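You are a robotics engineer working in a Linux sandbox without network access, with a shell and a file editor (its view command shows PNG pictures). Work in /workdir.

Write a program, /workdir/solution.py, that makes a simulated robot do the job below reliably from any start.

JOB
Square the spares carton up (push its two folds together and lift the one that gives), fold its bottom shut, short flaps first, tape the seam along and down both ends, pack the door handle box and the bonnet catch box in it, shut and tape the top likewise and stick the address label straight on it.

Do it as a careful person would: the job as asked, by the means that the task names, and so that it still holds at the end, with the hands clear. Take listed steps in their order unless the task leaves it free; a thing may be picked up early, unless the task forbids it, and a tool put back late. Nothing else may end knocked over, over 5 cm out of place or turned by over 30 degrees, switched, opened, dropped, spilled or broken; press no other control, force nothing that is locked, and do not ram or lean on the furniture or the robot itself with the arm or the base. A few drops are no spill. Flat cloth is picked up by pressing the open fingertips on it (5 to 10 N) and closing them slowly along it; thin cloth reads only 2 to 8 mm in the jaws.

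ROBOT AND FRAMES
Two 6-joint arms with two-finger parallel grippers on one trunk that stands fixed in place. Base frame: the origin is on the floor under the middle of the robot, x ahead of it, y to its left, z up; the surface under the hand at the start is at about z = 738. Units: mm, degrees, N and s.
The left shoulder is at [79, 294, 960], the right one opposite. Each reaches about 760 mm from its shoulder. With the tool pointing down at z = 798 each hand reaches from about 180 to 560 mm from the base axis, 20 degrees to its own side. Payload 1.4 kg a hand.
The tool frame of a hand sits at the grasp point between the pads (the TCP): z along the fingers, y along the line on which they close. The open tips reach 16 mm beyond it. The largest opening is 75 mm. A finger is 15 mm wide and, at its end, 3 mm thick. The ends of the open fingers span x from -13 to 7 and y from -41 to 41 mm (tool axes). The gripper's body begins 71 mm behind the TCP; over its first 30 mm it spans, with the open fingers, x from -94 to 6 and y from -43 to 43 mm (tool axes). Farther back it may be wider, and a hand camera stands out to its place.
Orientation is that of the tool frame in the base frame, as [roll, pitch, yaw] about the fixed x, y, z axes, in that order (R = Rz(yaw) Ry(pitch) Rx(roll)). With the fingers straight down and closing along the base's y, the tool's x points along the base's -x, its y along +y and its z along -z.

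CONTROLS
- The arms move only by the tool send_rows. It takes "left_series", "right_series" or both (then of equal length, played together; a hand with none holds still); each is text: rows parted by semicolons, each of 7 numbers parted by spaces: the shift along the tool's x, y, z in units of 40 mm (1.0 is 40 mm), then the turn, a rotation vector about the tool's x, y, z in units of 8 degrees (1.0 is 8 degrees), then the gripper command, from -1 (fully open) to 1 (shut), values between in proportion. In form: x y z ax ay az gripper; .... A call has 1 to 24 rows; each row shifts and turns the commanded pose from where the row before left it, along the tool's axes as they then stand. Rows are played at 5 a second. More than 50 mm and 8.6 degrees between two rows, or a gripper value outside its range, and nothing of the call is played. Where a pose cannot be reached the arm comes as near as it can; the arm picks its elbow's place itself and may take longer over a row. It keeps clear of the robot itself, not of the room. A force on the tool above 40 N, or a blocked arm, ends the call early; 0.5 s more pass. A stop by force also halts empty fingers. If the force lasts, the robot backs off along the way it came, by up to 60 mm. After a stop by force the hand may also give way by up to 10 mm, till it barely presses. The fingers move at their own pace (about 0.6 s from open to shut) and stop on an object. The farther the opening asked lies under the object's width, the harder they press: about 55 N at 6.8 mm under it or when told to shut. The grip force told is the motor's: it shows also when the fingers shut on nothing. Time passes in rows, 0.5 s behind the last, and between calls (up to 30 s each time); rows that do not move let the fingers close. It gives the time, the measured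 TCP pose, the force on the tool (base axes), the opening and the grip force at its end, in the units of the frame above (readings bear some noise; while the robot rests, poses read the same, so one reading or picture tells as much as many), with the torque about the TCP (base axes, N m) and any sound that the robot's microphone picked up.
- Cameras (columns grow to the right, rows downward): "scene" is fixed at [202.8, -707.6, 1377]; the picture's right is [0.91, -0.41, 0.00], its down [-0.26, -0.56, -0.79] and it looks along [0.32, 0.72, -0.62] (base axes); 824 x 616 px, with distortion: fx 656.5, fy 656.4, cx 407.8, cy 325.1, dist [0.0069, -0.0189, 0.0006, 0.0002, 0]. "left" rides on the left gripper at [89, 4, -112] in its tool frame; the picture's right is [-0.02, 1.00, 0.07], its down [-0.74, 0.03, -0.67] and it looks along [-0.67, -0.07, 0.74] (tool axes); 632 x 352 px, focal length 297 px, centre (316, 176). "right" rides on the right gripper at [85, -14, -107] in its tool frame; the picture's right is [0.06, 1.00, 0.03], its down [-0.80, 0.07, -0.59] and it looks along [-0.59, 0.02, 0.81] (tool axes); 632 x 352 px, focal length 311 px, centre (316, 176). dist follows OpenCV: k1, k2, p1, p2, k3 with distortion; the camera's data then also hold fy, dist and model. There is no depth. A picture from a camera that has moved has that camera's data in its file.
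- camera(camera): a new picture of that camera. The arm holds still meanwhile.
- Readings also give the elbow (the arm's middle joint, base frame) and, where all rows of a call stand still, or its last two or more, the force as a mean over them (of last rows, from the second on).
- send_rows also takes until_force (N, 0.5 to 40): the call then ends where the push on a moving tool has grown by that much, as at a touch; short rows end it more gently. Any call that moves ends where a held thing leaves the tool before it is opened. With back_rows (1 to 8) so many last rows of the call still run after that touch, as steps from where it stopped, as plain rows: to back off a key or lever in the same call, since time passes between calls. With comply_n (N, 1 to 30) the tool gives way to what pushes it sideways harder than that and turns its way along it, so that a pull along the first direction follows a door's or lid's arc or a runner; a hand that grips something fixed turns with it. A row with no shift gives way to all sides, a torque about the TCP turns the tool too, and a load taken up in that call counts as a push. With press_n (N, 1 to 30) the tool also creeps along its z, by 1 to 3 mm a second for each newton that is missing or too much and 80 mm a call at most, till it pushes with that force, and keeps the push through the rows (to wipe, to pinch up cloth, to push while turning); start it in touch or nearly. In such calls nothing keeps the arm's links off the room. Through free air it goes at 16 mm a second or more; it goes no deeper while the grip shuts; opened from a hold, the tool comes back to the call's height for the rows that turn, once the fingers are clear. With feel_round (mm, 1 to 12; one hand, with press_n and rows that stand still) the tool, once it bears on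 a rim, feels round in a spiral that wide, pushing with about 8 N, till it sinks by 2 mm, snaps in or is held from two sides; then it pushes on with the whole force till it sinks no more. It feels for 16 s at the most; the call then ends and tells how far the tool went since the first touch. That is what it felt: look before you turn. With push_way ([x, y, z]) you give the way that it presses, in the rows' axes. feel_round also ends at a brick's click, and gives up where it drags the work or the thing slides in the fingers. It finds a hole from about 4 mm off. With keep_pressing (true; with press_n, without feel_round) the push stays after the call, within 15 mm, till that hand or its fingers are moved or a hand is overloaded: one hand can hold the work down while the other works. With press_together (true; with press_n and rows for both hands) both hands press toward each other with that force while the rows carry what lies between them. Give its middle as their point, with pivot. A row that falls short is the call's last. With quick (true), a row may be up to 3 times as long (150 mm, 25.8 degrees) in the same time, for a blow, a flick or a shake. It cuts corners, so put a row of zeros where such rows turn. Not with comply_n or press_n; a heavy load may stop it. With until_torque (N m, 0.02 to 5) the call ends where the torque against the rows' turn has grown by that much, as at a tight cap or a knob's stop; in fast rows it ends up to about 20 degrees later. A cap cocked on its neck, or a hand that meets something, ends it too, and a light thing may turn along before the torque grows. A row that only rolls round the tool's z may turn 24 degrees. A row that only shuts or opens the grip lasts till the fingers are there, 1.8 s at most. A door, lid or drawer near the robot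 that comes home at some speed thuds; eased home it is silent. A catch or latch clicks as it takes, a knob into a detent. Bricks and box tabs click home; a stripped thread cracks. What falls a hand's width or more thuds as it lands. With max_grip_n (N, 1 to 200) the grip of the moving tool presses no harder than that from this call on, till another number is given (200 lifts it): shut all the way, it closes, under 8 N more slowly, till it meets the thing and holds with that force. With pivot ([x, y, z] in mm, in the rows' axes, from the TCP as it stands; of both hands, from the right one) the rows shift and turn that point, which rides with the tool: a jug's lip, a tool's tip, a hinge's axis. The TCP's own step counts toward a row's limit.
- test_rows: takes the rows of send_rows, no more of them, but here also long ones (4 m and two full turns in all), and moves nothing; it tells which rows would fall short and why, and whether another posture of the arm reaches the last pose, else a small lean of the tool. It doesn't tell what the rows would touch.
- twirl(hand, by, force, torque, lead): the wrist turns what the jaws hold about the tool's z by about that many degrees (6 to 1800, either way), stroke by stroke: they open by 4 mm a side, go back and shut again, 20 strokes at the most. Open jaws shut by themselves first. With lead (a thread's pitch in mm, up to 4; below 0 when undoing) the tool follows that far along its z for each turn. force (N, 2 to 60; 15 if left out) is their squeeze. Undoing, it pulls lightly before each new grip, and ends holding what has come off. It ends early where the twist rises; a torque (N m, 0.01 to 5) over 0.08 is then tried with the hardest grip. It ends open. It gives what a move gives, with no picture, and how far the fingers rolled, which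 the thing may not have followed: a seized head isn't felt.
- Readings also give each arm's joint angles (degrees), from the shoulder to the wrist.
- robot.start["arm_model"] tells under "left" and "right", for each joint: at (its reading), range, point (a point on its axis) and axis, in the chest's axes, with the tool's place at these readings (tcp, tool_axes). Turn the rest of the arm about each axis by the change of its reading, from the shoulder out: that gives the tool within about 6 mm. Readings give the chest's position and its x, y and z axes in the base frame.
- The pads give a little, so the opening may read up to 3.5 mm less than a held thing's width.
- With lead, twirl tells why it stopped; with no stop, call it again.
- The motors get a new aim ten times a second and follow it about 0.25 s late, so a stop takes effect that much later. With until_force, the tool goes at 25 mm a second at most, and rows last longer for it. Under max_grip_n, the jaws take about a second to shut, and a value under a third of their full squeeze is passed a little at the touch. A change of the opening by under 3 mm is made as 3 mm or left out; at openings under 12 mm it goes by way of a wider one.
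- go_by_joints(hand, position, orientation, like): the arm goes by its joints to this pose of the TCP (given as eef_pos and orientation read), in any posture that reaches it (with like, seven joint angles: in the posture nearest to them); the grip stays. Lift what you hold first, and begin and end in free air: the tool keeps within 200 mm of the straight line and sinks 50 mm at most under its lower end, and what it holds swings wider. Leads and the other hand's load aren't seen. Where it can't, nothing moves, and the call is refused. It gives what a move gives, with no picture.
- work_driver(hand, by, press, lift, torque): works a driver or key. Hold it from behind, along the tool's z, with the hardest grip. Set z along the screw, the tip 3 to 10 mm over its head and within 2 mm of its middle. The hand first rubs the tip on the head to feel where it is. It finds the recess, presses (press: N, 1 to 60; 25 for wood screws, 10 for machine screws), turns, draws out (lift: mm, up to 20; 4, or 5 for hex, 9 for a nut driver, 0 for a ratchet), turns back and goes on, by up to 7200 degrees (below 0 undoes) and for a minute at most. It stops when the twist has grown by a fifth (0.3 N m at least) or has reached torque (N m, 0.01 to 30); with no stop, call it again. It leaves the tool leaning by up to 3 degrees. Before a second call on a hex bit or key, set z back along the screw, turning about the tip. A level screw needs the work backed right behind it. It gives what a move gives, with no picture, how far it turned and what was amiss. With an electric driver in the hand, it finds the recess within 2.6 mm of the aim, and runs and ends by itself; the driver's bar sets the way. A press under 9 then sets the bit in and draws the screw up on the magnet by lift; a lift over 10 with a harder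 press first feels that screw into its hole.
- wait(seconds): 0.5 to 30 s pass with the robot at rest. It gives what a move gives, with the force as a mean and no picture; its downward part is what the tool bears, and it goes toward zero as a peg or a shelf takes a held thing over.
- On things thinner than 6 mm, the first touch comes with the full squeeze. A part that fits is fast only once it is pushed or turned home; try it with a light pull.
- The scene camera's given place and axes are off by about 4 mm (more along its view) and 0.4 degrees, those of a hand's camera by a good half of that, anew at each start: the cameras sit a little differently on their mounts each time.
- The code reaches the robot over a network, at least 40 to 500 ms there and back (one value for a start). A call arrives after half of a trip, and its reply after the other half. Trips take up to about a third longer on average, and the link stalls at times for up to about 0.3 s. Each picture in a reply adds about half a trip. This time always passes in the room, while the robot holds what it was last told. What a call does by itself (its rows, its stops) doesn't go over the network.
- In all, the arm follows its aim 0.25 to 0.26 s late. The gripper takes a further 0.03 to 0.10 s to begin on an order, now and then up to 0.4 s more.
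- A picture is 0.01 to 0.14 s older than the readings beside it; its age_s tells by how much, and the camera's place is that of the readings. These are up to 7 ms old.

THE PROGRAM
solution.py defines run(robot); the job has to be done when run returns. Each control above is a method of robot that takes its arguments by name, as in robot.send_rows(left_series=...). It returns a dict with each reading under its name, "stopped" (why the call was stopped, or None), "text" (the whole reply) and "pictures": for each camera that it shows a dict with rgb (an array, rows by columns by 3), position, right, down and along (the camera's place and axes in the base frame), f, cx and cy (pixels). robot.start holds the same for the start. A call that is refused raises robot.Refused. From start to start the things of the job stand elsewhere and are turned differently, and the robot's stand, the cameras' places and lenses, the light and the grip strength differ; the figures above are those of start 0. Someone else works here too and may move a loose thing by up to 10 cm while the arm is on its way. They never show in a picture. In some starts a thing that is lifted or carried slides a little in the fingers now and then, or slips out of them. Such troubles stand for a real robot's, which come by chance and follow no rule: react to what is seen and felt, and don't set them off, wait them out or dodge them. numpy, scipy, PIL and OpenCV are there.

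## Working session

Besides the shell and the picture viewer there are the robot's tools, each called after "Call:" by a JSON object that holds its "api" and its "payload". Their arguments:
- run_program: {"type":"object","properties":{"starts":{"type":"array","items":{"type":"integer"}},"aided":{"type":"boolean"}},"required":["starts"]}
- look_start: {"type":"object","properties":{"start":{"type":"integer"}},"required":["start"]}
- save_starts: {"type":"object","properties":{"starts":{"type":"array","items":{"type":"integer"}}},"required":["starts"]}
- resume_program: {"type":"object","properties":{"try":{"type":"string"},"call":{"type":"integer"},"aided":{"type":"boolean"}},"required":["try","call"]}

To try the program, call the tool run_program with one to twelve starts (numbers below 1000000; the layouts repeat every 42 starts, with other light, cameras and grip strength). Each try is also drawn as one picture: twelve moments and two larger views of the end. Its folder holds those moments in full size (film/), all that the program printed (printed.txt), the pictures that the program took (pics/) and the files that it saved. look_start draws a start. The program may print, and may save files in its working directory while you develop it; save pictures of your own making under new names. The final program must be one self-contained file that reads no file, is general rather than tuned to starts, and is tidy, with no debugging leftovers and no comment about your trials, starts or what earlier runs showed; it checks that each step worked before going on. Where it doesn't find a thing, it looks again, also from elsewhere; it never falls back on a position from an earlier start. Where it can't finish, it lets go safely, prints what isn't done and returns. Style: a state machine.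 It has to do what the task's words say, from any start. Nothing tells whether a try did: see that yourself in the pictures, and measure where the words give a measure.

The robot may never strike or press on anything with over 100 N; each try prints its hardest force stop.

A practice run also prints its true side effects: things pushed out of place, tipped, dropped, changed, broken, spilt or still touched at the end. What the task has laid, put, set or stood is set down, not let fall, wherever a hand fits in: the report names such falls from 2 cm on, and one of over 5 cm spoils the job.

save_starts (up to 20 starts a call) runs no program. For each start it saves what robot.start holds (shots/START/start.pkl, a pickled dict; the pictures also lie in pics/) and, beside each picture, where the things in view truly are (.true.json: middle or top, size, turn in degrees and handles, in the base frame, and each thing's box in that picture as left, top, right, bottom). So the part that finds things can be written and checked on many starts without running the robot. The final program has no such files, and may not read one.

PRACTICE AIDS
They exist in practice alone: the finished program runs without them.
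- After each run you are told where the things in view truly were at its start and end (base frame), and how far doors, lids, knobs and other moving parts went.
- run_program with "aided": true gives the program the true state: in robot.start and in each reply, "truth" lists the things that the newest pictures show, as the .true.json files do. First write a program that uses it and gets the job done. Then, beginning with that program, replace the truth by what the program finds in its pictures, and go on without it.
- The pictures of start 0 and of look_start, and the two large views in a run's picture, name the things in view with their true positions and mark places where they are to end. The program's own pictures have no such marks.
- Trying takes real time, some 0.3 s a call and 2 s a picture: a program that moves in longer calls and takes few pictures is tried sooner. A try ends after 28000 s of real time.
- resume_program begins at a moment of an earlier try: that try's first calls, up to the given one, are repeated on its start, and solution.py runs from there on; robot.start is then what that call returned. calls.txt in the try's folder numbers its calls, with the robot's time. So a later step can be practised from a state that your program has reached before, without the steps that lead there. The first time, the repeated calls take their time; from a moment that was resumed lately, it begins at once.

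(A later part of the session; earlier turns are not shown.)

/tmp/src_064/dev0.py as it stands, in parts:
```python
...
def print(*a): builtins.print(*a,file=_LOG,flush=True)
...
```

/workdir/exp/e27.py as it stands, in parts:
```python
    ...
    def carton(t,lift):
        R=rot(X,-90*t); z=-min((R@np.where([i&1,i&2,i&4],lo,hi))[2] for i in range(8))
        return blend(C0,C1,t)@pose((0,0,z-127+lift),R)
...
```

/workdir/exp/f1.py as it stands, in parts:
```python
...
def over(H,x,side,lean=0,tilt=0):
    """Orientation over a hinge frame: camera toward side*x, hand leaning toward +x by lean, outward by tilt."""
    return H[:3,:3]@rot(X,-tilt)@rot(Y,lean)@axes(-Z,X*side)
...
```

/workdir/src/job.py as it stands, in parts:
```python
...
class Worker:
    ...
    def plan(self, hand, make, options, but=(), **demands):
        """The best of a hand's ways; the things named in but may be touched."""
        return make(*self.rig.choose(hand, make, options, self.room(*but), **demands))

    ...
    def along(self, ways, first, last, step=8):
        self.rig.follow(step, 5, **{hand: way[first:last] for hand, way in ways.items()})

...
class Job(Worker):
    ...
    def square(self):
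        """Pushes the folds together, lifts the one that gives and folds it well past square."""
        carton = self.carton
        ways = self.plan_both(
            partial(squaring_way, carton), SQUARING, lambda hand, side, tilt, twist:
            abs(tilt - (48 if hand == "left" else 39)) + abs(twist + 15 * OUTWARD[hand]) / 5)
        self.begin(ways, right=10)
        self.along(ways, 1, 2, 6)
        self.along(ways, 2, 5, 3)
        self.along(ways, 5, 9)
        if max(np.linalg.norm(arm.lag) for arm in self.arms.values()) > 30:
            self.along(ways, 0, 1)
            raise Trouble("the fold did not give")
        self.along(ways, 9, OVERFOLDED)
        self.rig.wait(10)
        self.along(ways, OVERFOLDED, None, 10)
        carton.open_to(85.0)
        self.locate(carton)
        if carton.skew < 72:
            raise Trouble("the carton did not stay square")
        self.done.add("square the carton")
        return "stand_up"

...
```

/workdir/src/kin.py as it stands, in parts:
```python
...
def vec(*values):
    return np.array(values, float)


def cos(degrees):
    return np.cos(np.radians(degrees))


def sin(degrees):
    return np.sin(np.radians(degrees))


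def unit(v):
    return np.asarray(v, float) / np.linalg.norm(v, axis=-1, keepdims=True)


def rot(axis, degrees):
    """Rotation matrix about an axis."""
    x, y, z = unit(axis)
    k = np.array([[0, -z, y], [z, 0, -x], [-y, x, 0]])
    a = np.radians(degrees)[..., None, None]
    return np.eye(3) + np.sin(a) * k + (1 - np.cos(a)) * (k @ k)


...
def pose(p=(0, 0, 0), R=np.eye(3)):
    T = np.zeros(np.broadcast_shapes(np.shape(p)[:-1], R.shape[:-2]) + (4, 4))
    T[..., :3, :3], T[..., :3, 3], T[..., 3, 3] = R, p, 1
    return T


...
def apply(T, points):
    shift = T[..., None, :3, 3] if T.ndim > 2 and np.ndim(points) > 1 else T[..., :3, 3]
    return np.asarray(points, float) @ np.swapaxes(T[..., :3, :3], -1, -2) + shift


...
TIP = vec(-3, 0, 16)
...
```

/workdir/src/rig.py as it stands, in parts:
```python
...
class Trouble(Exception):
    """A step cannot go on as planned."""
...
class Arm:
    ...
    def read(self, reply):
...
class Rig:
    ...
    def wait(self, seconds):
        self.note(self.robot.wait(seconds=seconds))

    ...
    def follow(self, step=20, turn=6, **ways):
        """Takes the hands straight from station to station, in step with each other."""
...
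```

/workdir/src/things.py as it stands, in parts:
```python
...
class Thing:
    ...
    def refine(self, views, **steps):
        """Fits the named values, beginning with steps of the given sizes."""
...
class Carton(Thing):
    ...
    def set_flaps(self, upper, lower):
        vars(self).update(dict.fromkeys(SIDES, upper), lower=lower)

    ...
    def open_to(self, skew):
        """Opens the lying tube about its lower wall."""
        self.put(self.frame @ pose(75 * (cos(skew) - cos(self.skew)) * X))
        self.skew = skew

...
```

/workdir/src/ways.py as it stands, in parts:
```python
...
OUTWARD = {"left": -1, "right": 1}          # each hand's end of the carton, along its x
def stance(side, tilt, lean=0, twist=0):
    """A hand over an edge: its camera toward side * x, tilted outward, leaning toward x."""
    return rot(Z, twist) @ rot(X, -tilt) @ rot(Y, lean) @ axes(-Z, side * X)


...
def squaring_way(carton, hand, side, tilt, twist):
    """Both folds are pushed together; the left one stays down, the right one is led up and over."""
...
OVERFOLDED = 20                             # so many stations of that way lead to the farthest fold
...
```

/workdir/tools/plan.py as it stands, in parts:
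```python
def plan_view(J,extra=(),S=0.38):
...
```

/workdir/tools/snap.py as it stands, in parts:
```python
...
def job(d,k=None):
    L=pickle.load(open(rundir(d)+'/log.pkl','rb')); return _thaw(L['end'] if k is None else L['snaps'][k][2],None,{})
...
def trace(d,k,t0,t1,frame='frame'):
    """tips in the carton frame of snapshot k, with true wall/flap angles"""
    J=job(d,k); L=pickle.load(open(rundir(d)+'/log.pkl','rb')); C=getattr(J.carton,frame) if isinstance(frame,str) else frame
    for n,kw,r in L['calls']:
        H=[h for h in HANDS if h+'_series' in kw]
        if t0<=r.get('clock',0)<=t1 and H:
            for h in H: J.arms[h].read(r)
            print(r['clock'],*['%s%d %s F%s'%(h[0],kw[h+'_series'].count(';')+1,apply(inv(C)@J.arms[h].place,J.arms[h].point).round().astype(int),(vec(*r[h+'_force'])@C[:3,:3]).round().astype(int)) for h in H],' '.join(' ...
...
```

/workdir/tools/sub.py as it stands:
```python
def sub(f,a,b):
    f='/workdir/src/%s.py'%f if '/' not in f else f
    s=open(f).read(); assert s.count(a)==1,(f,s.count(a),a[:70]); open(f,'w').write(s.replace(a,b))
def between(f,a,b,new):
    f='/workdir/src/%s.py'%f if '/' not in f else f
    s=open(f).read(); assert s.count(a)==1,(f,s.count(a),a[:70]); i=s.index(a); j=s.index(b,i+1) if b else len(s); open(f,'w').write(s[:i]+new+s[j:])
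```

```bash
cd /workdir && cat > /tmp/t.py <<'E'
exec(open('/workdir/tools/snap.py').read())
for d,k,t0,t1 in (('068_start12$',4,272,310),('068_start12$',7,354,390),('068_start33$',4,349,390),('068_start1$',4,347,390),('068_start3$',4,321,370),('068_start3$',9,452,500)):
    print(d,k); trace(d,k,t0,t1)
E
python3 /tmp/t.py
```

```text
068_start12$ 4
273.1 l1 [-55 -45 203] F[ 0 -1 -1] r1 [ 42 -59 194] F[0 1 0]  
274.9 l6 [-197   -4   45] F[0 1 0]  
276.9 r7 [203  -1  49] F[-1 -1  1]  
278.9 l7 [-194   -1   13] F[ 0 -1  0] r7 [198  -1  12] F[ 0 -1  0]  
284.3 l24 [-182   -3    7] F[-6  0  2] r24 [185   0   8] F[8 0 3]  
286.0 l5 [-181   -3    8] F[-10   0   4] r5 [185   0   7] F[8 0 4]  
289.8 l16 [-129  -15   35] F[1 0 0] r16 [124  -4  93] F[ 1 -1 -1]  
292.8 l12 [-198   -3   44] F[ 1  2 -1] r12 [200  -1  49] F[0 0 0]  
294.7 l1 [-199   -5   41] F[ 0  1 -1]  
296.9 l8 [-199   -6  108] F[1 1 0]  
298.4 r1 [200  -2  49] F[1 0 0]  
300.6 r8 [199  -2 118] F[1 0 0]  
303.1 l5 [-58 -44 205] F[-1 -2  0]  
306.6 r7 [ 46 -62 197] F[0 0 0]  
068_start12$ 7
355.0 l1 [-48 -83 180] F[-1 -1 -1] r1 [ 31 -22 214] F[0 0 0]  
360.9 l20 [-198    1   50] F[ 0 -1  1]  
362.9 r7 [203   1  50] F[-1 -1  1]  
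364.9 l7 [-194    0   11] F[0 0 0] r7 [198   1  11] F[-1  0 -1]  
370.3 l24 [-180   -1    9] F[-7 -1  4] r24 [186  -2   8] F[6 1 3]  
371.8 l4 [-180   -1    9] F[-9 -1  4] r4 [185  -2   8] F[8 0 2]  
375.6 l16 [-129  -14   32] F[0 1 0] r16 [127 -11  95] F[1 1 0]  
378.6 l12 [-198   -2   44] F[ 1  0 -1] r12 [200   0  50] F[-1  1  0]  
380.5 l1 [-197   -3   43] F[-1  0  0]  
382.7 l8 [-198   -5  109] F[ 0  0 -1]  
384.2 r1 [200  -1  50] F[0 0 0]  
386.4 r8 [199  -2 119] F[ 0 -1 -2]  
388.9 l5 [-57 -48 202] F[ 0 -1 -1]  
068_start33$ 4
350.1 l1 [-77 -60 160] F[ 0 -1  0] r1 [ 11 -75 202] F[-1  0  0]  
351.9 l6 [-198   -2   46] F[ 1  2 -1]  
353.9 r7 [201   0  50] F[-1 -1  1]  
355.9 l7 [-193    0   12] F[0 0 0] r7 [198  -1  13] F[0 0 0]  
361.4 l24 [-172   -6    9] F[-1  0  1] r24 [185  -3   7] F[3 0 3]  
364.2 l11 [-149  -23   12] F[0 0 0] r11 [144 -17  11] F[1 0 0]  
368.6 l19 [-122  -22   49] F[0 0 0] r19 [107 -20  93] F[ 0 -1  0]  
372.0 l14 [-196   -1   44] F[1 0 0] r14 [199   0  50] F[-1 -2  1]  
373.9 l1 [-196   -1   44] F[-1  0 -1]  
375.9 l7 [-218  -16  105] F[ 0  1 -1]  
377.5 r1 [199   0  50] F[0 1 1]  
379.7 r8 [198   0 118] F[1 0 0]  
382.3 l6 [-68 -66 189] F[-1 -3  0]  
385.5 r6 [ 13 -77 202] F[1 2 1]  
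068_start1$ 4
348.5 l1 [-74 -58 197] F[0 1 1] r1 [ 27 -86 195] F[ 0  1 -1]  
350.3 l6 [-195   -2   45] F[ 0  2 -1]  
352.4 r7 [201  -1  50] F[-2 -1  0]  
354.4 l7 [-191    0   10] F[-1 -1  0] r7 [199   0  14] F[0 0 0]  
359.9 l24 [-168   -7   11] F[1 0 2] r24 [186  -2   7] F[3 1 1]  
362.6 l10 [-149  -21   15] F[ 0  2 -1] r10 [147 -16  11] F[0 0 1]  
366.7 l17 [-121  -19   53] F[0 1 0] r17 [109 -18  93] F[ 0  0 -1]  
370.1 l14 [-194   -2   45] F[ 0  2 -1] r14 [200   2  51] F[1 0 0]  
372.1 l1 [-193   -2   45] F[0 0 0]  
374.4 l8 [-215  -17  105] F[1 0 0]  
376.0 r1 [200   1  51] F[0 0 0]  
378.3 r8 [200   2 120] F[0 0 0]  
381.2 l7 [-84 -52 210] F[-3 -3  0]  
384.7 r6 [ 27 -83 193] F[0 1 1]  
068_start3$ 4
322.2 l1 [-81 -33 192] F[1 0 0] r1 [ 46 -78 191] F[ 1  0 -1]  
324.2 l6 [-198    1   49] F[0 1 0]  
326.4 r8 [200   0  49] F[1 1 0]  
328.6 l7 [-194    0   13] F[0 0 1] r7 [200   1  12] F[ 0 -1  1]  
334.1 l24 [-181    0    9] F[-7  0  4] r24 [187   0   5] F[ 7 -1  2]  
335.6 l4 [-180    0   10] F[-11   0   3] r4 [186   0   5] F[10  0  4]  
339.4 l15 [-179    1   12] F[-13   0   0] r15 [177   5  71] F[15 -1  3] lw2 
345.0 l24 [-197   -5    8] F[-18  -3  14] r24 [ 82 125 188] F[20  6 13] lw2 
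350.5 l24 [-299   -1  116] F[-1  0  1] r24 [-16   3 138] F[0 0 1]  
353.2 l10 [-299   -1  116] F[ 0  0 -1] r10 [-77  -5  93] F[0 0 0]  
368.8 l21 [-299   -1  116] F[0 0 0] r21 [ 83   0 182] F[-1  0  0]  
068_start3$ 9
452.7 l1 [-75 -35 187] F[0 0 0] r1 [ 42 -77 193] F[ 0 -1  1]  
454.8 l6 [-196    0   45] F[1 0 0]  
457.1 r8 [201  -1  50] F[-1 -1  1]  
459.3 l7 [-193    0   11] F[0 1 1] r7 [199   0  12] F[0 1 0]  
464.9 l24 [-182   -1    6] F[-7  1  2] r24 [186   0   4] F[5 0 2]  
466.4 l4 [-182   -1    6] F[-9 -1  3] r4 [185   0   4] F[ 9 -1  3]  
470.4 l16 [-180    1    8] F[-11   1  -1] r16 [161  -4  81] F[11  0  4] lw33 
476.0 l24 [-182   -1    5] F[0 0 1] r24 [-17  -2 140] F[1 0 1] lw113 
481.5 l24 [-298   -4  116] F[ 0  0 -2] r24 [-19   1 139] F[1 0 2] lw113 
484.2 l10 [-299   -2  117] F[0 0 2] r10 [-71  -1 108] F[ 5 -3  7] lw135 lt9 bt-5 
499.9 l21 [-299   -2  117] F[-1  0  0] r21 [ 83   0 184] F[0 0 0] lw92 
```

```bash
cd /workdir && grep -n "def squaring_way" -A24 /tmp/src_064/ways.py; grep -n "def square(" -A16 /tmp/src_064/job.py; cat exp/x2.py; ls runs | tail -32 | tr '\n' ' '
```

```text
37:def squaring_way(carton, hand, side, tilt, twist):
38-    """Both folds are pushed together; the left one stays down, the right one is led up and over."""
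39-    base = carton.frame @ pose(-75 * cos(carton.skew) * X)
40-    turn = rot(Z, -90 * OUTWARD[hand]) @ stance(side, tilt, twist=twist)
41-    foot = vec(-103, 0, 8)
42-
43-    def at(angle, squeeze, down=0):
44-        fold = vec(105 + 150 * cos(angle), 0, 6 + 150 * sin(angle))
45-        push = unit(fold - foot) * squeeze
46-        return (foot, push - 2 * Z) if hand == "left" else (fold, -push - down * Z)
47-
48-    out = OUTWARD[hand] * X
49-    first = foot if hand == "left" else at(carton.skew - 1, 0)[0] + 2 * X
50-    down = -2 * Z * (first[2] < 20)
51-    way = [(first + 20 * out + 40 * Z,), (first + 20 * out,), (first + 20 * out, down), (first, down),
52-           (first, 1.5 * down - 8 * out * (carton.skew < 20))]
53-    for angle, *push in ((6, 8), (9, 16), (20, 16), (30, 11), (45, 6), (60, 4), (75, 3), (90, 3),
54-                         (100, 2, 1), (110, 1, 2), (112, 0, 3)):
55-        way.append(at(angle, *push) if angle > carton.skew else way[-1])
56-    if hand == "left":
57-        way += [(foot + vec(-30, 0, 15),)] + [(foot + vec(-120, 0, 110),)] * 7
58-    else:
59-        way += [at(angle, 0, down) for angle, down in
60-                ((112, 3), (112, 3), (125, 3), (140, 3), (125, 2), (110, 1), (100, 0))]
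61-        way.append((way[-1][0] + vec(80, 0, 30),))
516:    def square(self):
517-        """Pushes the folds together, lifts the one that gives and folds it well past square."""
518-        carton = self.carton
519-        ways = self.plan_both(
520-            partial(squaring_way, carton), SQUARING, lambda hand, side, tilt, twist:
521-            abs(tilt - (48 if hand == "left" else 39)) + abs(twist + 15 * OUTWARD[hand]) / 5)
522-        self.begin(ways, right=10)
523-        self.along(ways, 1, 3)
524-        self.along(ways, 3, 5, 4)
525-        self.along(ways, 5, 9)
526-        if self.arms["right"].place[2, 3] < carton.z + 55:
527-            self.along(ways, 1, 2)
528-            raise Trouble("the fold did not give")
529-        self.along(ways, 9, OVERFOLDED)
530-        self.rig.wait(10)
531-        self.along(ways, OVERFOLDED, None, 10)
532-        carton.open_to(85.0)
def _show(tag=''):
    C=_J.carton.frame; r=_R.last
    print(tag,r['clock'],*['%s%s F%s'%(h[0],apply(inv(C)@_J.arms[h].place,TIP).round(1),(vec(*r[h+'_force'])@C[:3,:3]).round().astype(int)) for h in HANDS])
def _main(job):
    rig=job.rig; carton=job.carton; play=Rig.play
    ways = job.plan_both(partial(squaring_way, carton), SQUARING, lambda hand, side, tilt, twist:
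            abs(tilt - (48 if hand == "left" else 39)) + abs(twist + 15 * OUTWARD[hand]) / 5)
    job.begin(ways, right=10)
    def slow(self,rows,**o):
        for i in range(len(next(iter(rows.values())))):
            play(self,{h:r[i:i+1] for h,r in rows.items()},**o); _show()
    for mode in ('single','fine','fine','leftonly'):
        try:
            job.along(ways,0,1); job.along(ways,1,3,4); _show(mode)
            if mode=='single':
                Rig.play=slow; job.along(ways,3,5,4)
            elif mode=='fine':
                job.along(ways,3,4,2); _show()
                rig.follow(2,5,**{h:[(w[4][0],w[3][1]+t*(w[4][1]-w[3][1])) for t in np.linspace(0,1,17)[1:]] for h,w in ways.items()}); _show()
            else:
                job.along(ways,3,5,4); _show()
        except Trouble as e: _show(str(e)[:70])
        Rig.play=play
        job.along(ways,1,2)
053_start13 054_start13 055_start13 056_start13 057_start13 058_start13 059_start13 060_start13 061_start0 061_start12 061_start3 061_start5 062_start1 062_start12 062_start3 062_start5 063_start5 064_start1 064_start12 064_start22 064_start3 064_start33 064_start5 065_start33 066_start13 067_start13 068_start1 068_start10 068_start12 068_start3 068_start33 068_start5 
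```

```bash
cd /workdir && cat src/hooks.py src/hooks2.py mk.py; for d in runs/065*; do echo $d; head -60 $d/out.txt | cut -c1-150; done | head -70
```

```text
# ======== dev hooks
import pickle, builtins, base64, zlib, time as _time, traceback as _tb
np.set_printoptions(precision=1, suppress=True, linewidth=170)
_LOG=open('out.txt','w'); _CALLS=[]; _VIEWS=[]; _SNAPS=[]
def print(*a): builtins.print(*a,file=_LOG,flush=True)
def _freeze(o):
    if isinstance(o,_Rec): return {'__c':'robot'}
    if isinstance(o,dict): return {k:_freeze(v) for k,v in o.items()}
    if type(o) in (list,tuple): return type(o)(_freeze(v) for v in o)
    if type(o).__name__ in globals() and hasattr(o,'__dict__') and not callable(o):
        return {'__c':type(o).__name__,'__id':id(o),**{k:_freeze(v) for k,v in vars(o).items() if not (isinstance(o,View) and k not in('camera','lens','given','place','joints','widths','held','number'))}}
    return o
def _thaw(o,robot,seen):
    if isinstance(o,dict) and '__c' in o:
        if o['__c']=='robot': return robot
        if o['__id'] not in seen:
            seen[o['__id']]=x=object.__new__(globals()[o['__c']]); vars(x).update({k:_thaw(v,robot,seen) for k,v in o.items() if k[:2]!='__'})
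        return seen[o['__id']]
    if isinstance(o,dict): return {k:_thaw(v,robot,seen) for k,v in o.items()}
    if type(o) in (list,tuple): return type(o)(_thaw(v,robot,seen) for v in o)
    return o
class _Rec:
    def __init__(s,robot): s.robot=robot; s.start=s.last=robot.start; s.Refused=robot.Refused; s.pics=0; s.truth={}
    def __getattr__(s,name):
        def call(**kw):
            r=getattr(s.robot,name)(**kw); s.pics+=name=='camera'
            if 'clock' in r: s.last=r
            s.truth.update({t['name']:dict(t,clock=s.last['clock']) for t in r.get('truth') or []})
            _CALLS.append((name,kw,{k:v for k,v in r.items() if k!='pictures'}))
            if name=='send_rows':
                for l in r['text'].split('\n'):
                    if l and not l.startswith(('left_','right_','chest','clock','left j','right j','stops so','hardest','stopped')): print('  !',r['clock'],l[:170])
            return r
        return call
_vinit=View.__init__
def _vi(self,camera,picture,arms):
    _vinit(self,camera,picture,arms); self.number=_R.pics; _VIEWS.append(_freeze(self))
View.__init__=_vi
def run(robot):
    global _R,_J
    _R=_Rec(robot); _J=None
    try:
        if _RESUME:
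            _J=_thaw(pickle.loads(zlib.decompress(base64.b64decode(_RESUME))),_R,{})
            _J.visits=Counter()
        else: _J=Job(_R)
        _main(_J)
    except Exception as e: print('CRASH',repr(e)[:200],' '.join('%s:%d'%(f.name,f.lineno) for f in _tb.extract_tb(e.__traceback__)[3:]))
    finally: pickle.dump(dict(calls=_CALLS,views=_VIEWS,snaps=_SNAPS,end=_freeze(_J)),open('log.pkl','wb'))
def _main(job): job.run()
_T0=_time.process_time()
def _truth_of(t):
    """true frame of a thing (moved into the calibrated frame once the gauge is known)"""
    T=_R.truth; n={'tape gun':'blue tape gun','address label':'label feeder','carton':'spares carton'}.get(t.name,t.name); G=getattr(_J,'gauge',np.eye(4)); extra=''
    if t.name=='carton':
        T={k.replace('spares carton ',''):v for k,v in T.items() if v['clock']>=_R.last['clock']-12}
        wall=[n for n in ('left wall','right wall','back wall') if n in T][0]
        w=-unit(T[wall]['axis']); th=T[wall]['now'] if wall!='back wall' else 180-T[wall]['now']
        u=sum(sg*unit(T[n]['axis']) for n,sg in (('back bottom flap',1),('back top flap',-1),('front bottom flap',-1),('front top flap',1)) if n in T)
        R=axes(np.cross(u,w),u); d=R@vec(cos(th),0,sin(th))*75; a=R[:,0]*105
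        c=np.mean([vec(*T[n]['pivot'])-o for n,o in (('left wall',-a+d),('right wall',a-d),('back wall',a+d)) if n in T],0); up=w[2]>.5
        fl=[T.get(s+(' top' if up else ' bottom')+' flap',{}).get('now',np.nan) for s in (('right','front','left','back') if up else SIDES)]
        extra='skew %.0f/%.0f rblf '%(t.skew,180-th if up else th)+' '.join('%.0f/%.0f'%(getattr(t,s),a) for s,a in zip(SIDES,fl))+(' TILT %.0f'%np.degrees(np.arccos(w[2])) if .1<abs(w[2])<.997 else '')
        return G@pose(c,rot(Z,heading(u))),t.middle,extra
    return G@level(*T[n]['centre'][:2],T[n]['foot_top_z'][0],T[n]['yaw']),t.frame[:3,3],'tilt %s'%T[n]['tilt'] if T[n]['tilt'] else ''
def _cmp(t,tag=''):
    try: F,p,x=_truth_of(t); e='err %s %.1f %s'%((p-F[:3,3]).round().astype(int),wrap(t.yaw-heading(F[:3,0]),180),x)
    except Exception as ex: e='skew %.0f rblf %s'%(t.skew,[int(getattr(t,s)) for s in SIDES]) if t.name=='carton' else ''
    print('  see',t.name[:6],'#%d'%_R.pics,'(%.0f %.0f %.0f)'%(t.x,t.y,t.yaw),e,tag)
def _wrap(cls,name,after):
    f=getattr(cls,name)
    def g(self,*a,**k): r=f(self,*a,**k); after(self,r,*a,**k); return r
    setattr(cls,name,g)
_wrap(Thing,'follow',lambda t,r,views,*a:_cmp(t,'%.2f'%t.likeness(t.clearest(views,2))+('' if r else ' NOT FOUND')))
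def _gauge(j,r):
    if _R.truth:
        A=np.array([t.frame[:3,3] for t in (j.carton,j.gun,j.feeder,*j.boxes)]); A[0]=j.carton.middle
        _R.truth={k:dict(v,clock=1e9) for k,v in _R.truth.items()}; B=np.array([_truth_of(t)[0][:3,3] for t in (j.carton,j.gun,j.feeder,*j.boxes)]); up=np.array([[0,0,150]])
        R=Rotation.align_vectors(np.r_[A-A.mean(0),up],np.r_[B-B.mean(0),up])[0].as_matrix(); j.gauge=pose(A.mean(0)-R@B.mean(0),R); print('  gauge',A.mean(0)-B.mean(0),to_rotvec(R),'worst',np.abs(apply(j.gauge,B)-A).max(0))
        _R.truth={k:dict(v,clock=0) for k,v in _R.truth.items()}
    print('  bench',j.bench.frame[:3,3],round(heading(j.bench.frame[:3,0])),*['%s (%.0f %.0f %.0f)'%(t.name[:4],t.x,t.y,t.yaw) for t in j.things()])
_wrap(Job,'survey',_gauge)
_VERB=False
def _fol(rig,r,*a,**ways):
    if _VERB:
        C=_J.carton.top if _J.at_state in('tape','label') else _J.carton.frame; print('    t%.0f'%_R.last['clock'],*[x for h in ways for x in (h[0],apply(inv(C)@rig.arms[h].place,rig.arms[h].point).round().astype(int),'lag',(rig.arms[h].lag@C[:3,:3]).round().astype(int),'w%.0f'%rig.arms[h].width)],' '.join('%s%.0f'%(''.join(w[0] for w in n.split()[2:4]),t['now']) for n,t in sorted(_R.truth.items()) if abs(t.get('now',0))>2 and abs(t['now']-90)>3.5 and t['clock']==_R.last['clock'] and 'k wall' not in n and 'ht wall' not in n and not (_J.carton.lower and 'bottom' in n)))
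_wrap(Rig,'follow',_fol)
_wrap(Rig,'choose',lambda s,r,h,*a,**k:_VERB and print('    choose',h,r if np.ndim(r[0])==0 else ''))
_step=Job.step; _STOP=None
def _st(self,state):
    global _FIRST
    if _RESUME and state=='come_home': state=self.at_state
    self.at_state=state
    if self.leaflet: self.rig.wait(0.5)
    _SNAPS.append((state,_R.last['clock'],pickle.loads(pickle.dumps(_freeze(self))))); print('%d %s t%.0f cpu%.0f'%(len(_SNAPS)-1,state,_R.last['clock'],_time.process_time()-_T0))
    if (state==_STOP and len(_SNAPS)>1) or not hasattr(self,state) or sum(s[0]=='recover' for s in _SNAPS)>_MAXREC: return None
    return _step(self,state)
Job.step=_st
_wrap(HeldGun,'sight',lambda h,r,b:print('  sight #%d slid %.0f swung %.1f support %.0f'%(_R.pics,h.slid,h.swung,h.support([b])[0])))
_TC=[None]
def _tc(c,r,v): _TC[0]=r
_wrap(Carton,'tape_contrast',_tc)
_ct=Job.check_tape
def _ct2(self):
    try: return _ct(self)
    finally: _TC[0] and print('  tape #%d'%_R.pics,(100*_TC[0][0]).round(),'top min %.0f nan %d'%(100*np.nanmin(_TC[0][1]),np.isnan(_TC[0][1]).sum()),(100*_TC[0][2]).round())
Job.check_tape=_ct2
def _lf(l,r,views): F=inv(_J.carton.top)@l.frame; print('  label #%d at'%_R.pics,F[:2,3].round(),'yaw %.1f like %.2f'%(heading(F[:3,0]),l.likeness(views)))
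_wrap(Label,'fit',_lf)
"""python3 mk.py [final] [x=EXP] [r=RUNDIR:SNAP]  builds solution.py"""
import sys,pickle,base64,zlib,glob,os
A=dict((a+'=').split('=')[:2] for a in sys.argv[1:])
src=''.join(open('src/%s.py'%n).read() for n in ('kin','rig','eyes','things','ways','job') if os.path.exists('src/%s.py'%n))
if 'final' not in A:
    res=None
    if 'r' in A:
        d,k,*st=A['r'].split(':'); d=glob.glob('runs/'+d)[0]; L=pickle.load(open(d+'/log.pkl','rb'))
        name,clock,snap=L['snaps'][int(k)]
        if st: snap['at_state']=st[0]
        C=[l.split() for l in open(d+'/calls.txt') if 'camera' not in l]; n=min(C,key=lambda l:abs(float(l[1])-clock))
        print('resume',d[5:],name,clock,'call',n); res=base64.b64encode(zlib.compress(pickle.dumps(snap)))
    src+=open('src/hooks.py').read()+'_RESUME=%r\n'%res+(open('src/hooks2.py').read() if os.path.exists('src/hooks2.py') else '')+(open('exp/%s.py'%A['x']).read() if 'x' in A else '')
if 'final' not in A: src+='_VERB=%r; _STOP=%r; _MAXREC=%s\n'%('v' in A,A.get('s'),A.get('m',99))
open('solution.py','w').write(src); compile(src,'solution.py','exec')
runs/065_start33
single 421.4 l[-200.3   -2.3    5.3] F[-3 -2  5] r[205.8   1.3   6.6] F[0 1 0]
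 422.3 l[-200.4   -1.8    5. ] F[-5 -5  9] r[205.7   1.4   6.7] F[2 0 2]
 423.1 l[-199.1   -3.     5.3] F[-6 -6  7] r[205.1   1.8   7.1] F[3 0 3]
 423.9 l[-197.2   -2.8    4.9] F[-10  -8  13] r[203.6   1.4   6.8] F[ 2 -1  4]
 424.7 l[-194.2   -2.     4.9] F[-9 -9 12] r[201.9   1.6   7.1] F[ 5 -1  6]
 425.5 l[-191.1   -1.5    5.1] F[-7 -5  8] r[198.1   1.8   7.1] F[4 0 4]
 426.4 l[-177.9   -4.9    6.7] F[-2  0  2] r[188.5   2.    6.6] F[ 1 -1  2]
 427.2 l[-177.2   -5.1    6.7] F[-5 -2  3] r[188.3   2.2   6.9] F[ 3 -1  2]
 428.0 l[-176.5   -5.9    6.3] F[-6 -1  3] r[188.1   1.9   6.5] F[ 5 -1  3]
 428.9 l[-176.5   -5.7    6.1] F[-8 -2  4] r[188.2   1.8   6.6] F[8 1 4]
 429.7 l[-176.5   -5.1    6.3] F[-8 -2  4] r[187.9   2.    6.9] F[10  1  4]
fine 436.1 l[-200.1   -3.4    5.5] F[-1  0  3] r[202.6   0.4   6.6] F[1 0 5]
 438.7 l[-191.1   -1.4    5.1] F[-6 -5  8] r[197.6   0.9   7. ] F[ 3 -1  3]
 442.7 l[-178.    -4.     5.6] F[-9 -1  5] r[187.    1.7   6.6] F[8 0 3]
fine 449.1 l[-200.5   -2.6    5.6] F[1 0 0] r[203.3   1.1   6.6] F[0 0 3]
 451.8 l[-190.4   -1.5    5.3] F[-5 -4  6] r[197.3   1.5   6.9] F[3 0 5]
 455.7 l[-179.9   -3.3    4.7] F[-9 -1  3] r[185.6   1.9   6.6] F[9 0 3]
leftonly 462.5 l[-200.9   -2.5    5.4] F[-1 -1  3] r[204.    1.8   6.7] F[0 0 4]
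 465.2 l[-179.7   -5.2    6.3] F[-9  0  3] r[185.4   2.8   7.1] F[ 9 -1  3]
```

```bash
cd /workdir && sed -n 1,135p src/things.py; grep -n "^class \|    def " src/things.py | sed -n 18,80p | tr '\n' ' ' | sed 's/    def //g'
```

```text
# ---------------------------------------------------------------- the things of the job
# A thing is drawn as a list of parts, each the corners of a convex solid and its colour. It
# is found by changing its values till that drawing fits the pictures best.

CUBE = np.array(list(itertools.product((-1, 1), repeat=3)))


def slab(low, high):
    return np.where(CUBE < 0, vec(*low), vec(*high))


def drum(x, y, radius, low, high):
    return np.array([(x + radius * cos(a), y + radius * sin(a), z)
                     for a in range(0, 360, 15) for z in (low, high)])


class Thing:
    """Something that stands on the bench; its frame lies on the bench top."""

    name, size = "", (0, 0, 0)
    sure = 0.5                              # the likeness from which it counts as found
    weight, squeeze = 0, 200                # N
    lift, stand_off = 60, 140               # how high it is carried; how far aside it is looked at from
    balance = point = vec(0, 0, 20)         # its centre of gravity, and where it bears on the work

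    def __init__(self):
        self.x, self.y, self.z, self.yaw = 450.0, -200.0, 740.0, 0.0

    @property
    def frame(self):
        return level(self.x, self.y, self.z, self.yaw)

    @property
    def middle(self):
        return apply(self.frame, Z * self.size[2] / 2)

    def put(self, frame):
        self.x, self.y, self.z, self.yaw = *frame[:3, 3], heading(frame[:3, 0])

    def blocks(self):
        x, y, z = self.size
        return [block(self.frame, (-x / 2, -y / 2, 0), (x / 2, y / 2, z))]

    def balls(self):
        """Balls that fill the thing, in its frame."""
        x, y, z = self.size
        return np.array([(a, 0, z / 2, 0.55 * y) for a in np.linspace(0.4 * y - x / 2, x / 2 - 0.4 * y, 4)])

    def parts(self):
        raise NotImplementedError

    def sketch(self):
        """The parts by which it is told from above."""
        return self.parts()

    def support(self, views):
        """The sum of what the pictures show under the drawing, and the area of it in view."""
        frame = self.frame
        parts = [(apply(frame, corners), colour) for corners, colour in self.parts()]
        colours = sorted({colour for _, colour in parts})
        total = area = 0
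        for view in views:
            pixels = [view.pixels(corners) for corners, _ in parts]
            low, high = [np.clip(end, 0, view.free.shape[::-1]).astype(int)
                         for end in (np.vstack(pixels).min(0), np.vstack(pixels).max(0) + 2)]
            if np.any(high <= low) or min(view.depths(c).min() for c, _ in parts) < 10:
                continue
            window = np.s_[low[1]:high[1], low[0]:high[0]]
            drawing = np.zeros((high - low)[::-1], np.uint8)
            for corners, (_, colour) in zip(pixels, parts):
                paint(drawing, corners - low, colours.index(colour) + 1)
            for number, colour in enumerate(colours, 1):
                total += view.shows[colour][window][drawing == number].sum() / 100
            area += np.count_nonzero(drawing * view.free[window])
        return total, area

    def likeness(self, views):
        total, area = self.support(views)
        return total / (area + 100)

    def clearest(self, views, count=10):
        return sorted(views, key=lambda view: -self.support([view])[0])[:count]

    def refine(self, views, **steps):
        """Fits the named values, beginning with steps of the given sizes."""
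        def misfit(values):
            vars(self).update(zip(steps, values * sizes))
            return -self.support(views)[0]

        sizes = vec(*steps.values())
        values = np.array([getattr(self, name) for name in steps]) / sizes
        for scale in (1, -0.6, 0.3):
            simplex = values + scale * np.eye(len(steps) + 1)[:, 1:]
            values = minimize(misfit, values, method="Nelder-Mead", options={
                "initial_simplex": simplex, "xatol": 0.03, "fatol": np.inf}).x
        misfit(values)

    def fit(self, views):
        self.refine(views, x=6, y=6, yaw=4)

    def follow(self, views, bench, reach, others):
        """Finds the thing at or within reach of its last place, and tells whether it is sure."""
        here, elsewhere = copy.copy(self), copy.copy(self)
        here.fit(views)
        if here.likeness(views) < 0.85:
            elsewhere.search(views, reach, others)
            elsewhere.put(bench.at(elsewhere.x, elsewhere.y, elsewhere.yaw))
            elsewhere.fit(views)
            if elsewhere.support(views)[0] > 1.05 * max(here.support(views)[0], 0):
                here = elsewhere
        found = here.likeness(here.clearest(views, 2)) > self.sure
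        if found:
            vars(self).update(vars(here))
        return found

    def search(self, views, reach, others=()):
        """Tries every place within reach of the last one, and every turn, in a view from above."""
        grid = np.moveaxis(np.mgrid[-reach:reach:5.0, -reach:reach:5.0, :1][..., 0], 0, -1)
        grid += self.frame[:3, 3]
        parts, charts = self.sketch(), []
        for corners, colour in parts:
            points = grid + Z * corners[:, 2].max()
            charts.append(sum(view.sample(view.shows[colour], points) / 100 for view in views)
                          / (0.3 + sum(view.sample(view.free, points) for view in views)))
        taken = gaps_to_blocks((grid + Z * 15, 8), others) < 0
        best = -np.inf
        for yaw in range(0, 360, 6):
            drawing, score = np.zeros((101, 101), np.uint8), -9.0 * taken
            for number, (corners, _) in enumerate(parts, 1):
                paint(drawing, (corners @ rot(Z, yaw).T)[:, 1::-1] / 5 + 50, number)
            for number, chart in enumerate(charts, 1):
                part = np.float32(drawing == number)
                rim = cv2.dilate(part, np.ones((7, 7))) - part
143:class SmallBox(Thing): 148:__init__(self, name, colour, length, proportions, lane): 154:size(self): 158:girth(self): 161:parts(self): 165:search(self, views, reach, others=()): 166:    merit(frame): 175:class Feeder(Thing): 181:blocks(self): 184:parts(self): 189:class Label(Thing): 194:parts(self): 198:class Leaflet(Thing): 204:__init__(self, spots, bench): 221:parts(self): 224:blocks(self): 229:class Gun(Thing): 236:parts(self): 240:blocks(self): 244:balls(self): 250:class HeldGun(Gun): 253:__init__(self, tool, grip): 258:grip(self): 262:frame(self): 265:parts(self): 269:sight(self, view): 271:    merit(name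, value): 285:class Carton(Thing): 291:__init__(self): 297:standing(cls, frame, lower): 304:tube(self): 311:waist(self): 316:middle(self): 320:top(self): 323:walls(self): 332:hinge(self, side): 335:panels(self, tube): 346:blocks(self): 349:parts(self): 353:sketch(self): 359:edge_support(self, views, side): 380:read_flaps(self, views): 388:set_flaps(self, upper, lower): 391:contains(self, thing): 394:tape_contrast(self, views): 411:open_to(self, skew): 416:search(self, views, reach, others=()): 422:fit(self, views): 423:    merit(skew): 436:class Bench: 440:__init__(self, views, z): 464:level_with(self, things): 472:at(self, x, y, yaw=0): 475:places(self, xs, ys, yaws): 478:beyond(self): 483:blocks(self): 
```

```bash
cd /workdir && awk '/^class Carton/,/^class Bench/' src/things.py
```

```text
class Carton(Thing):
    """A tube of 210 by 150 mm inside, with x along its length. Lying, its top points along y.
    Standing, each side names the angle by which its upper flap is folded in."""

    name, sure = "carton", 0.7

    def __init__(self):
        super().__init__()
        self.lying, self.skew, self.lower = True, 2.0, 0
        self.right = self.back = self.left = self.front = 0.0

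    @classmethod
    def standing(cls, frame, lower):
        carton = cls()
        carton.lying, carton.skew, carton.lower = False, 90.0, lower
        carton.put(frame)
        return carton

    @property
    def tube(self):
        """The frame in the middle of the tube, with z toward the end that is worked on."""
        if self.lying:
            return self.frame @ pose(Z * (CARD + 75 * sin(self.skew)), rot(X, 90))
        return self.frame @ pose(Z * self.waist)

    @property
    def waist(self):
        """The height of its middle when it stands: on its bottom, or on its open flaps."""
        return 54.5 if self.lower else 127

    @property
    def middle(self):
        return self.tube[:3, 3]

    @property
    def top(self):
        return self.tube @ pose(54 * Z)

    def walls(self):
        """For each side, in the tube's frame: the hinge of its flap (x along it, y outward,
        z up), half its length and half its height."""
        across, out = vec(cos(self.skew), sin(self.skew), 0), vec(sin(self.skew), -cos(self.skew), 0)
        places = [(105 * X, out, 75, 46.7), (75 * across, Y, 105, 50.6)]
        places += [(-middle, -outward, *sizes) for middle, outward, *sizes in places]
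        return {side: (level(*middle[:2], height, heading(outward) - 90), length, height)
                for side, (middle, outward, length, height) in zip(SIDES, places)}

    def hinge(self, side):
        return self.tube @ self.walls()[side][0]

    def panels(self, tube):
        """The blocks of the upper flap, the wall and the lower flap of each side."""
        panels = []
        for side, (hinge, length, height) in self.walls().items():
            hinge, flap = tube @ hinge, ((2.5 - length, 0, 0), (length - 2.5, CARD, FLAP))
            under = pose(-2 * height * Z, rot(Y, 180) @ rot(X, self.lower))
            panels += [block(hinge @ pose(R=rot(X, getattr(self, side))), *flap),
                       block(hinge, (-length, 0, -2 * height), (length, CARD, 0)),
                       block(hinge @ under, *flap)]
        return panels

    def blocks(self):
        return self.panels(self.tube)

    def parts(self):
        return [(apply(frame, CUBE * half), "card")
                for frame, half in self.panels(inv(self.frame) @ self.tube)]

    def sketch(self):
        if self.skew < 20:
            return [(slab((-180, -126, 0), (180, 126, 10)), "card"),
                    (slab((25, -6, 12), (125, 20, 12)), "ink")]
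        return [(slab((-108, -78, 0), (108, 78, 100)), "card")]

    def edge_support(self, views, side):
        """How well the pictures show the edges of a flap where other panels do not hide them."""
        panels = self.blocks()
        frame, half = panels.pop(3 * SIDES.index(side))
        ends = [((-1, 1), (1, 1), 16), ((-1, -.4), (-1, 1), 5), ((1, -.4), (1, 1), 5)]
        rim = [np.linspace((a[0], y, a[1]), (b[0], y, b[1]), n) for a, b, n in ends for y in (-1, 1)]
        points = apply(frame, np.vstack(rim) * half)
        along = np.vstack([np.gradient(line, axis=0) for line in rim]) @ frame[:3, :3].T
        frames, halves = np.array([inv(f) for f, _ in panels]), np.array([[h] for _, h in panels])
        total = 0
        for view in views:
            start = apply(frames, points)
            sight = apply(frames, view.place[None, :3, 3]) - start + 1e-9
            near, far = np.sort([(-halves - start) / sight, (halves - start) / sight], 0)
            hidden = np.any(np.maximum(near.max(-1), 0.01) < far.min(-1), 0)
            x, y = unit(view.pixels(points + along) - view.pixels(points) + 1e-9).T
            across, down = view.sample(view.slopes, points[None])[0].T
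            edge = np.clip((np.abs(across * y - down * x) - np.abs(across * x + down * y)) / 0.07, 0, 1)
            total += (edge - 0.25) @ (view.sample(view.free, points[None])[0] * ~hidden)
        return total

    def read_flaps(self, views):
        for side in SIDES:
            angles, merits = np.arange(-18.0, 115, 3), []
            for angle in angles:
                setattr(self, side, angle)
                merits.append(self.support(views)[0] / 60 + self.edge_support(views, side))
            setattr(self, side, angles[np.argmax(merits)])

    def set_flaps(self, upper, lower):
        vars(self).update(dict.fromkeys(SIDES, upper), lower=lower)

    def contains(self, thing):
        return np.all(np.abs(apply(inv(self.frame), thing.middle)[:2]) < (105, 75))

    def tape_contrast(self, views):
        """Down the left end, along the top and down the right end: by how much the colour of the
        seam differs from that of the card on both sides; NaN where no picture shows it."""
        faces = [(pose((-109, 0, -26), rot(Y, -90)), 16), (np.eye(4), 96), (pose((109, 0, -26), rot(Y, 90)), 16)]
        contrasts = []
        for face, half in faces:
            face, contrast = self.top @ face, vec(np.nan)
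            grid = apply(face, [[(x, y + dy, 0) for y in (-43, 0, 43) for dy in range(-9, 10, 3)]
                                for x in range(-half, half + 1, 8)])
            for view in views:
                if unit(view.place[:3, 3] - face[:3, 3]) @ face[:3, 2] > 0.3:
                    strips = np.log(view.sample(view.rgb, grid).reshape(-1, 3, 7, 3).mean(2) + 8)
                    strips[view.sample(view.free, grid).reshape(-1, 3, 7).min(2) < 0.99] = np.nan
                    contrast = np.fmax(contrast, np.fmin(*np.linalg.norm(np.diff(strips, axis=1), axis=2).T))
            contrasts.append(contrast)
        return contrasts

    def open_to(self, skew):
        """Opens the lying tube about its lower wall."""
        self.put(self.frame @ pose(75 * (cos(skew) - cos(self.skew)) * X))
        self.skew = skew

    def search(self, views, reach, others=()):
        yaw = self.yaw
        super().search(views, reach, others)
        if self.skew >= 20:
            self.yaw = yaw

    def fit(self, views):
        def merit(skew):
            self.open_to(skew)
            return self.support(views)[0]

        if self.lying:
            self.open_to(max((2.0, 30.0, 55.0, 85.0), key=merit))
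        self.refine(views, x=15, y=15, yaw=6)
        if self.skew >= 20:
            for _ in range(2):
                self.read_flaps(views)
                self.refine(views, x=5, y=5, yaw=3, skew=4)


class Bench:
```

```bash
cd /workdir && cp -r src /tmp/src_068 && cat > /tmp/e.py <<'E'
exec(open('/workdir/tools/sub.py').read())
between('ways','def squaring_way','    if hand == "left":\n        way += [(foot','''def squaring_way(carton, hand, side, tilt, twist):
    """The left fingertips stand on the bench as a stop. The right ones push the carton against
    them, and lead its right fold up and over."""
    flat, out = carton.skew < 20, OUTWARD[hand] * X
    base = carton.frame @ pose(-(75 * cos(carton.skew) + 10) * X)
    turn = rot(Z, -90 * OUTWARD[hand]) @ stance(side, tilt, twist=twist)
    foot = vec(-103, 0, 5)

    def at(angle, squeeze, down=0):
        fold = vec(105 + 150 * cos(angle), 0, 6 + 150 * sin(angle))
        push = unit(fold - foot) * squeeze
        if hand == "left":
            return foot, push - np.interp(angle, (20, 45), (5, 1.5)) * Z
        return fold, -push - down * Z

    first, down = at(carton.skew - 1, 0, 2 * flat)
    landing = first if hand == "left" else first + 28 * out
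    way = [(landing + 40 * Z,), (landing + 2 * Z,), (landing, down), (first, down),
           at(carton.skew - 1, 8 * flat, 3 * flat)]
    for angle, *push in ((6, 8), (9, 16), (20, 16), (30, 11), (45, 6), (60, 4), (75, 3), (90, 3),
                         (100, 2, 1), (110, 1, 2), (112, 0, 3)):
        way.append(at(angle, *push) if angle > carton.skew else way[-1])
''')
between('job','        self.along(ways, 1, 2, 6)\n        self.along(ways, 2, 5, 3)','        self.rig.wait(10)\n        self.along(ways, OVERFOLDED','''        self.along(ways, 1, 2, 6)
        self.along(ways, 2, 5, 3)
        self.along(ways, 5, 10)
        tips = [apply(arm.place, TIP) for arm in self.arms.values()]
        if carton.skew < 20 and not 312 < math.dist(*tips) < 348:
            self.rig.follow(8, 5, **{hand: [way[5][0], way[0]] for hand, way in ways.items()})
            raise Trouble("the fold did not give")
        self.along(ways, 10, OVERFOLDED)
''')
sub('things','''        if self.lying:
            self.open_to(max((2.0, 30.0, 55.0, 85.0), key=merit))
''','''        if self.lying:
            self.set_flaps(0.0, self.lower)
            self.open_to(max((2.0, 30.0, 55.0, 85.0), key=merit))
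''')
E
cat tools/sub.py; grep -n "lying" src/job.py
```

```text
def sub(f,a,b):
    f='/workdir/src/%s.py'%f if '/' not in f else f
    s=open(f).read(); assert s.count(a)==1,(f,s.count(a),a[:70]); open(f,'w').write(s.replace(a,b))
def between(f,a,b,new):
    f='/workdir/src/%s.py'%f if '/' not in f else f
    s=open(f).read(); assert s.count(a)==1,(f,s.count(a),a[:70]); i=s.index(a); j=s.index(b,i+1) if b else len(s); open(f,'w').write(s[:i]+new+s[j:])
170:        guesses[1].lying = not self.carton.lying or self.carton.skew < 20
543:        """Stands the lying carton up, with the end that faces the robot uppermost."""
555:        carton.lying = False
560:        if carton.lying:
714:        if carton.lying:
885:        if self.carton.lying:
```

```bash
cd /workdir && python3 - <<'E'
s=open('/tmp/e.py').read(); s=s[:s.index("sub('things'")]
exec(s)
sub('things','''                self.refine(views, x=5, y=5, yaw=3, skew=4)
''','''                self.refine(views, x=5, y=5, yaw=3, skew=4)
        if self.lying and not 20 <= self.skew < 150:
            self.skew = 2.0
            self.set_flaps(0.0, self.lower)
            self.refine(views, x=5, y=5, yaw=3)
''')
E
cat tools/plan.py; cat > /tmp/t.py <<'E'
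exec(open('/workdir/tools/snap.py').read())
exec(open('/workdir/tools/plan.py').read())
J=job('068_start10$',2)
a=plan_view(J)
J=job('068_start1$',17)
b=plan_view(J)
cv2.imwrite('v/a.png',np.hstack([a,b]))
E
python3 /tmp/t.py; head -8 runs/068_start10/out.txt
```

```text
def plan_view(J,extra=(),S=0.38):
    im=np.full((int(1150*S),int(1500*S),3),255,np.uint8)
    def px(p): return np.int32(np.c_[(550-p[:,1])*S,(1100-p[:,0])*S])
    def poly(b,c):
        f,h=b; cv2.polylines(im,[cv2.convexHull(px(apply(f,CUBE*h)))],True,c,1)
    poly(block(J.bench.frame,(0,-1100,0),(800,0,1)),(0,0,0)); poly(TRUNK[0],(150,150,150))
    for t,c in ((J.carton,(0,100,200)),(J.gun,(200,0,0)),(J.feeder,(0,0,0)),(J.leaflet,(0,150,0)),(J.boxes[0],(0,0,255)),(J.boxes[1],(255,100,0))):
        for b in t.blocks(): poly(b,c)
    for b in extra: poly(b,(255,0,255))
    for h in HANDS: cv2.circle(im,tuple(px(BASE[h][None])[0]),4,(0,0,0),-1)
    return im
0 come_home t0 cpu0
1 survey t4 cpu0
  gauge [ -5.  -13.   -5.6] [-0.2  0.4  1.5] worst [ 9.1 14.   0.6]
  bench [554.5 334.8 742.7] -50 cart (322 -144 110) tape (132 -549 50) addr (665 -36 -114) leaf (530 -449 -154) door (556 177 97) bonn (407 91 -44)
2 lay_out t224 cpu38
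lay_out: there is no room to square the carton
3 recover t242 cpu54
  see carton #50 (323 -144 110) err [-8 11  0] -2.3 skew 2/2 rblf 0/-0 0/0 0/0 0/0 0.98
```

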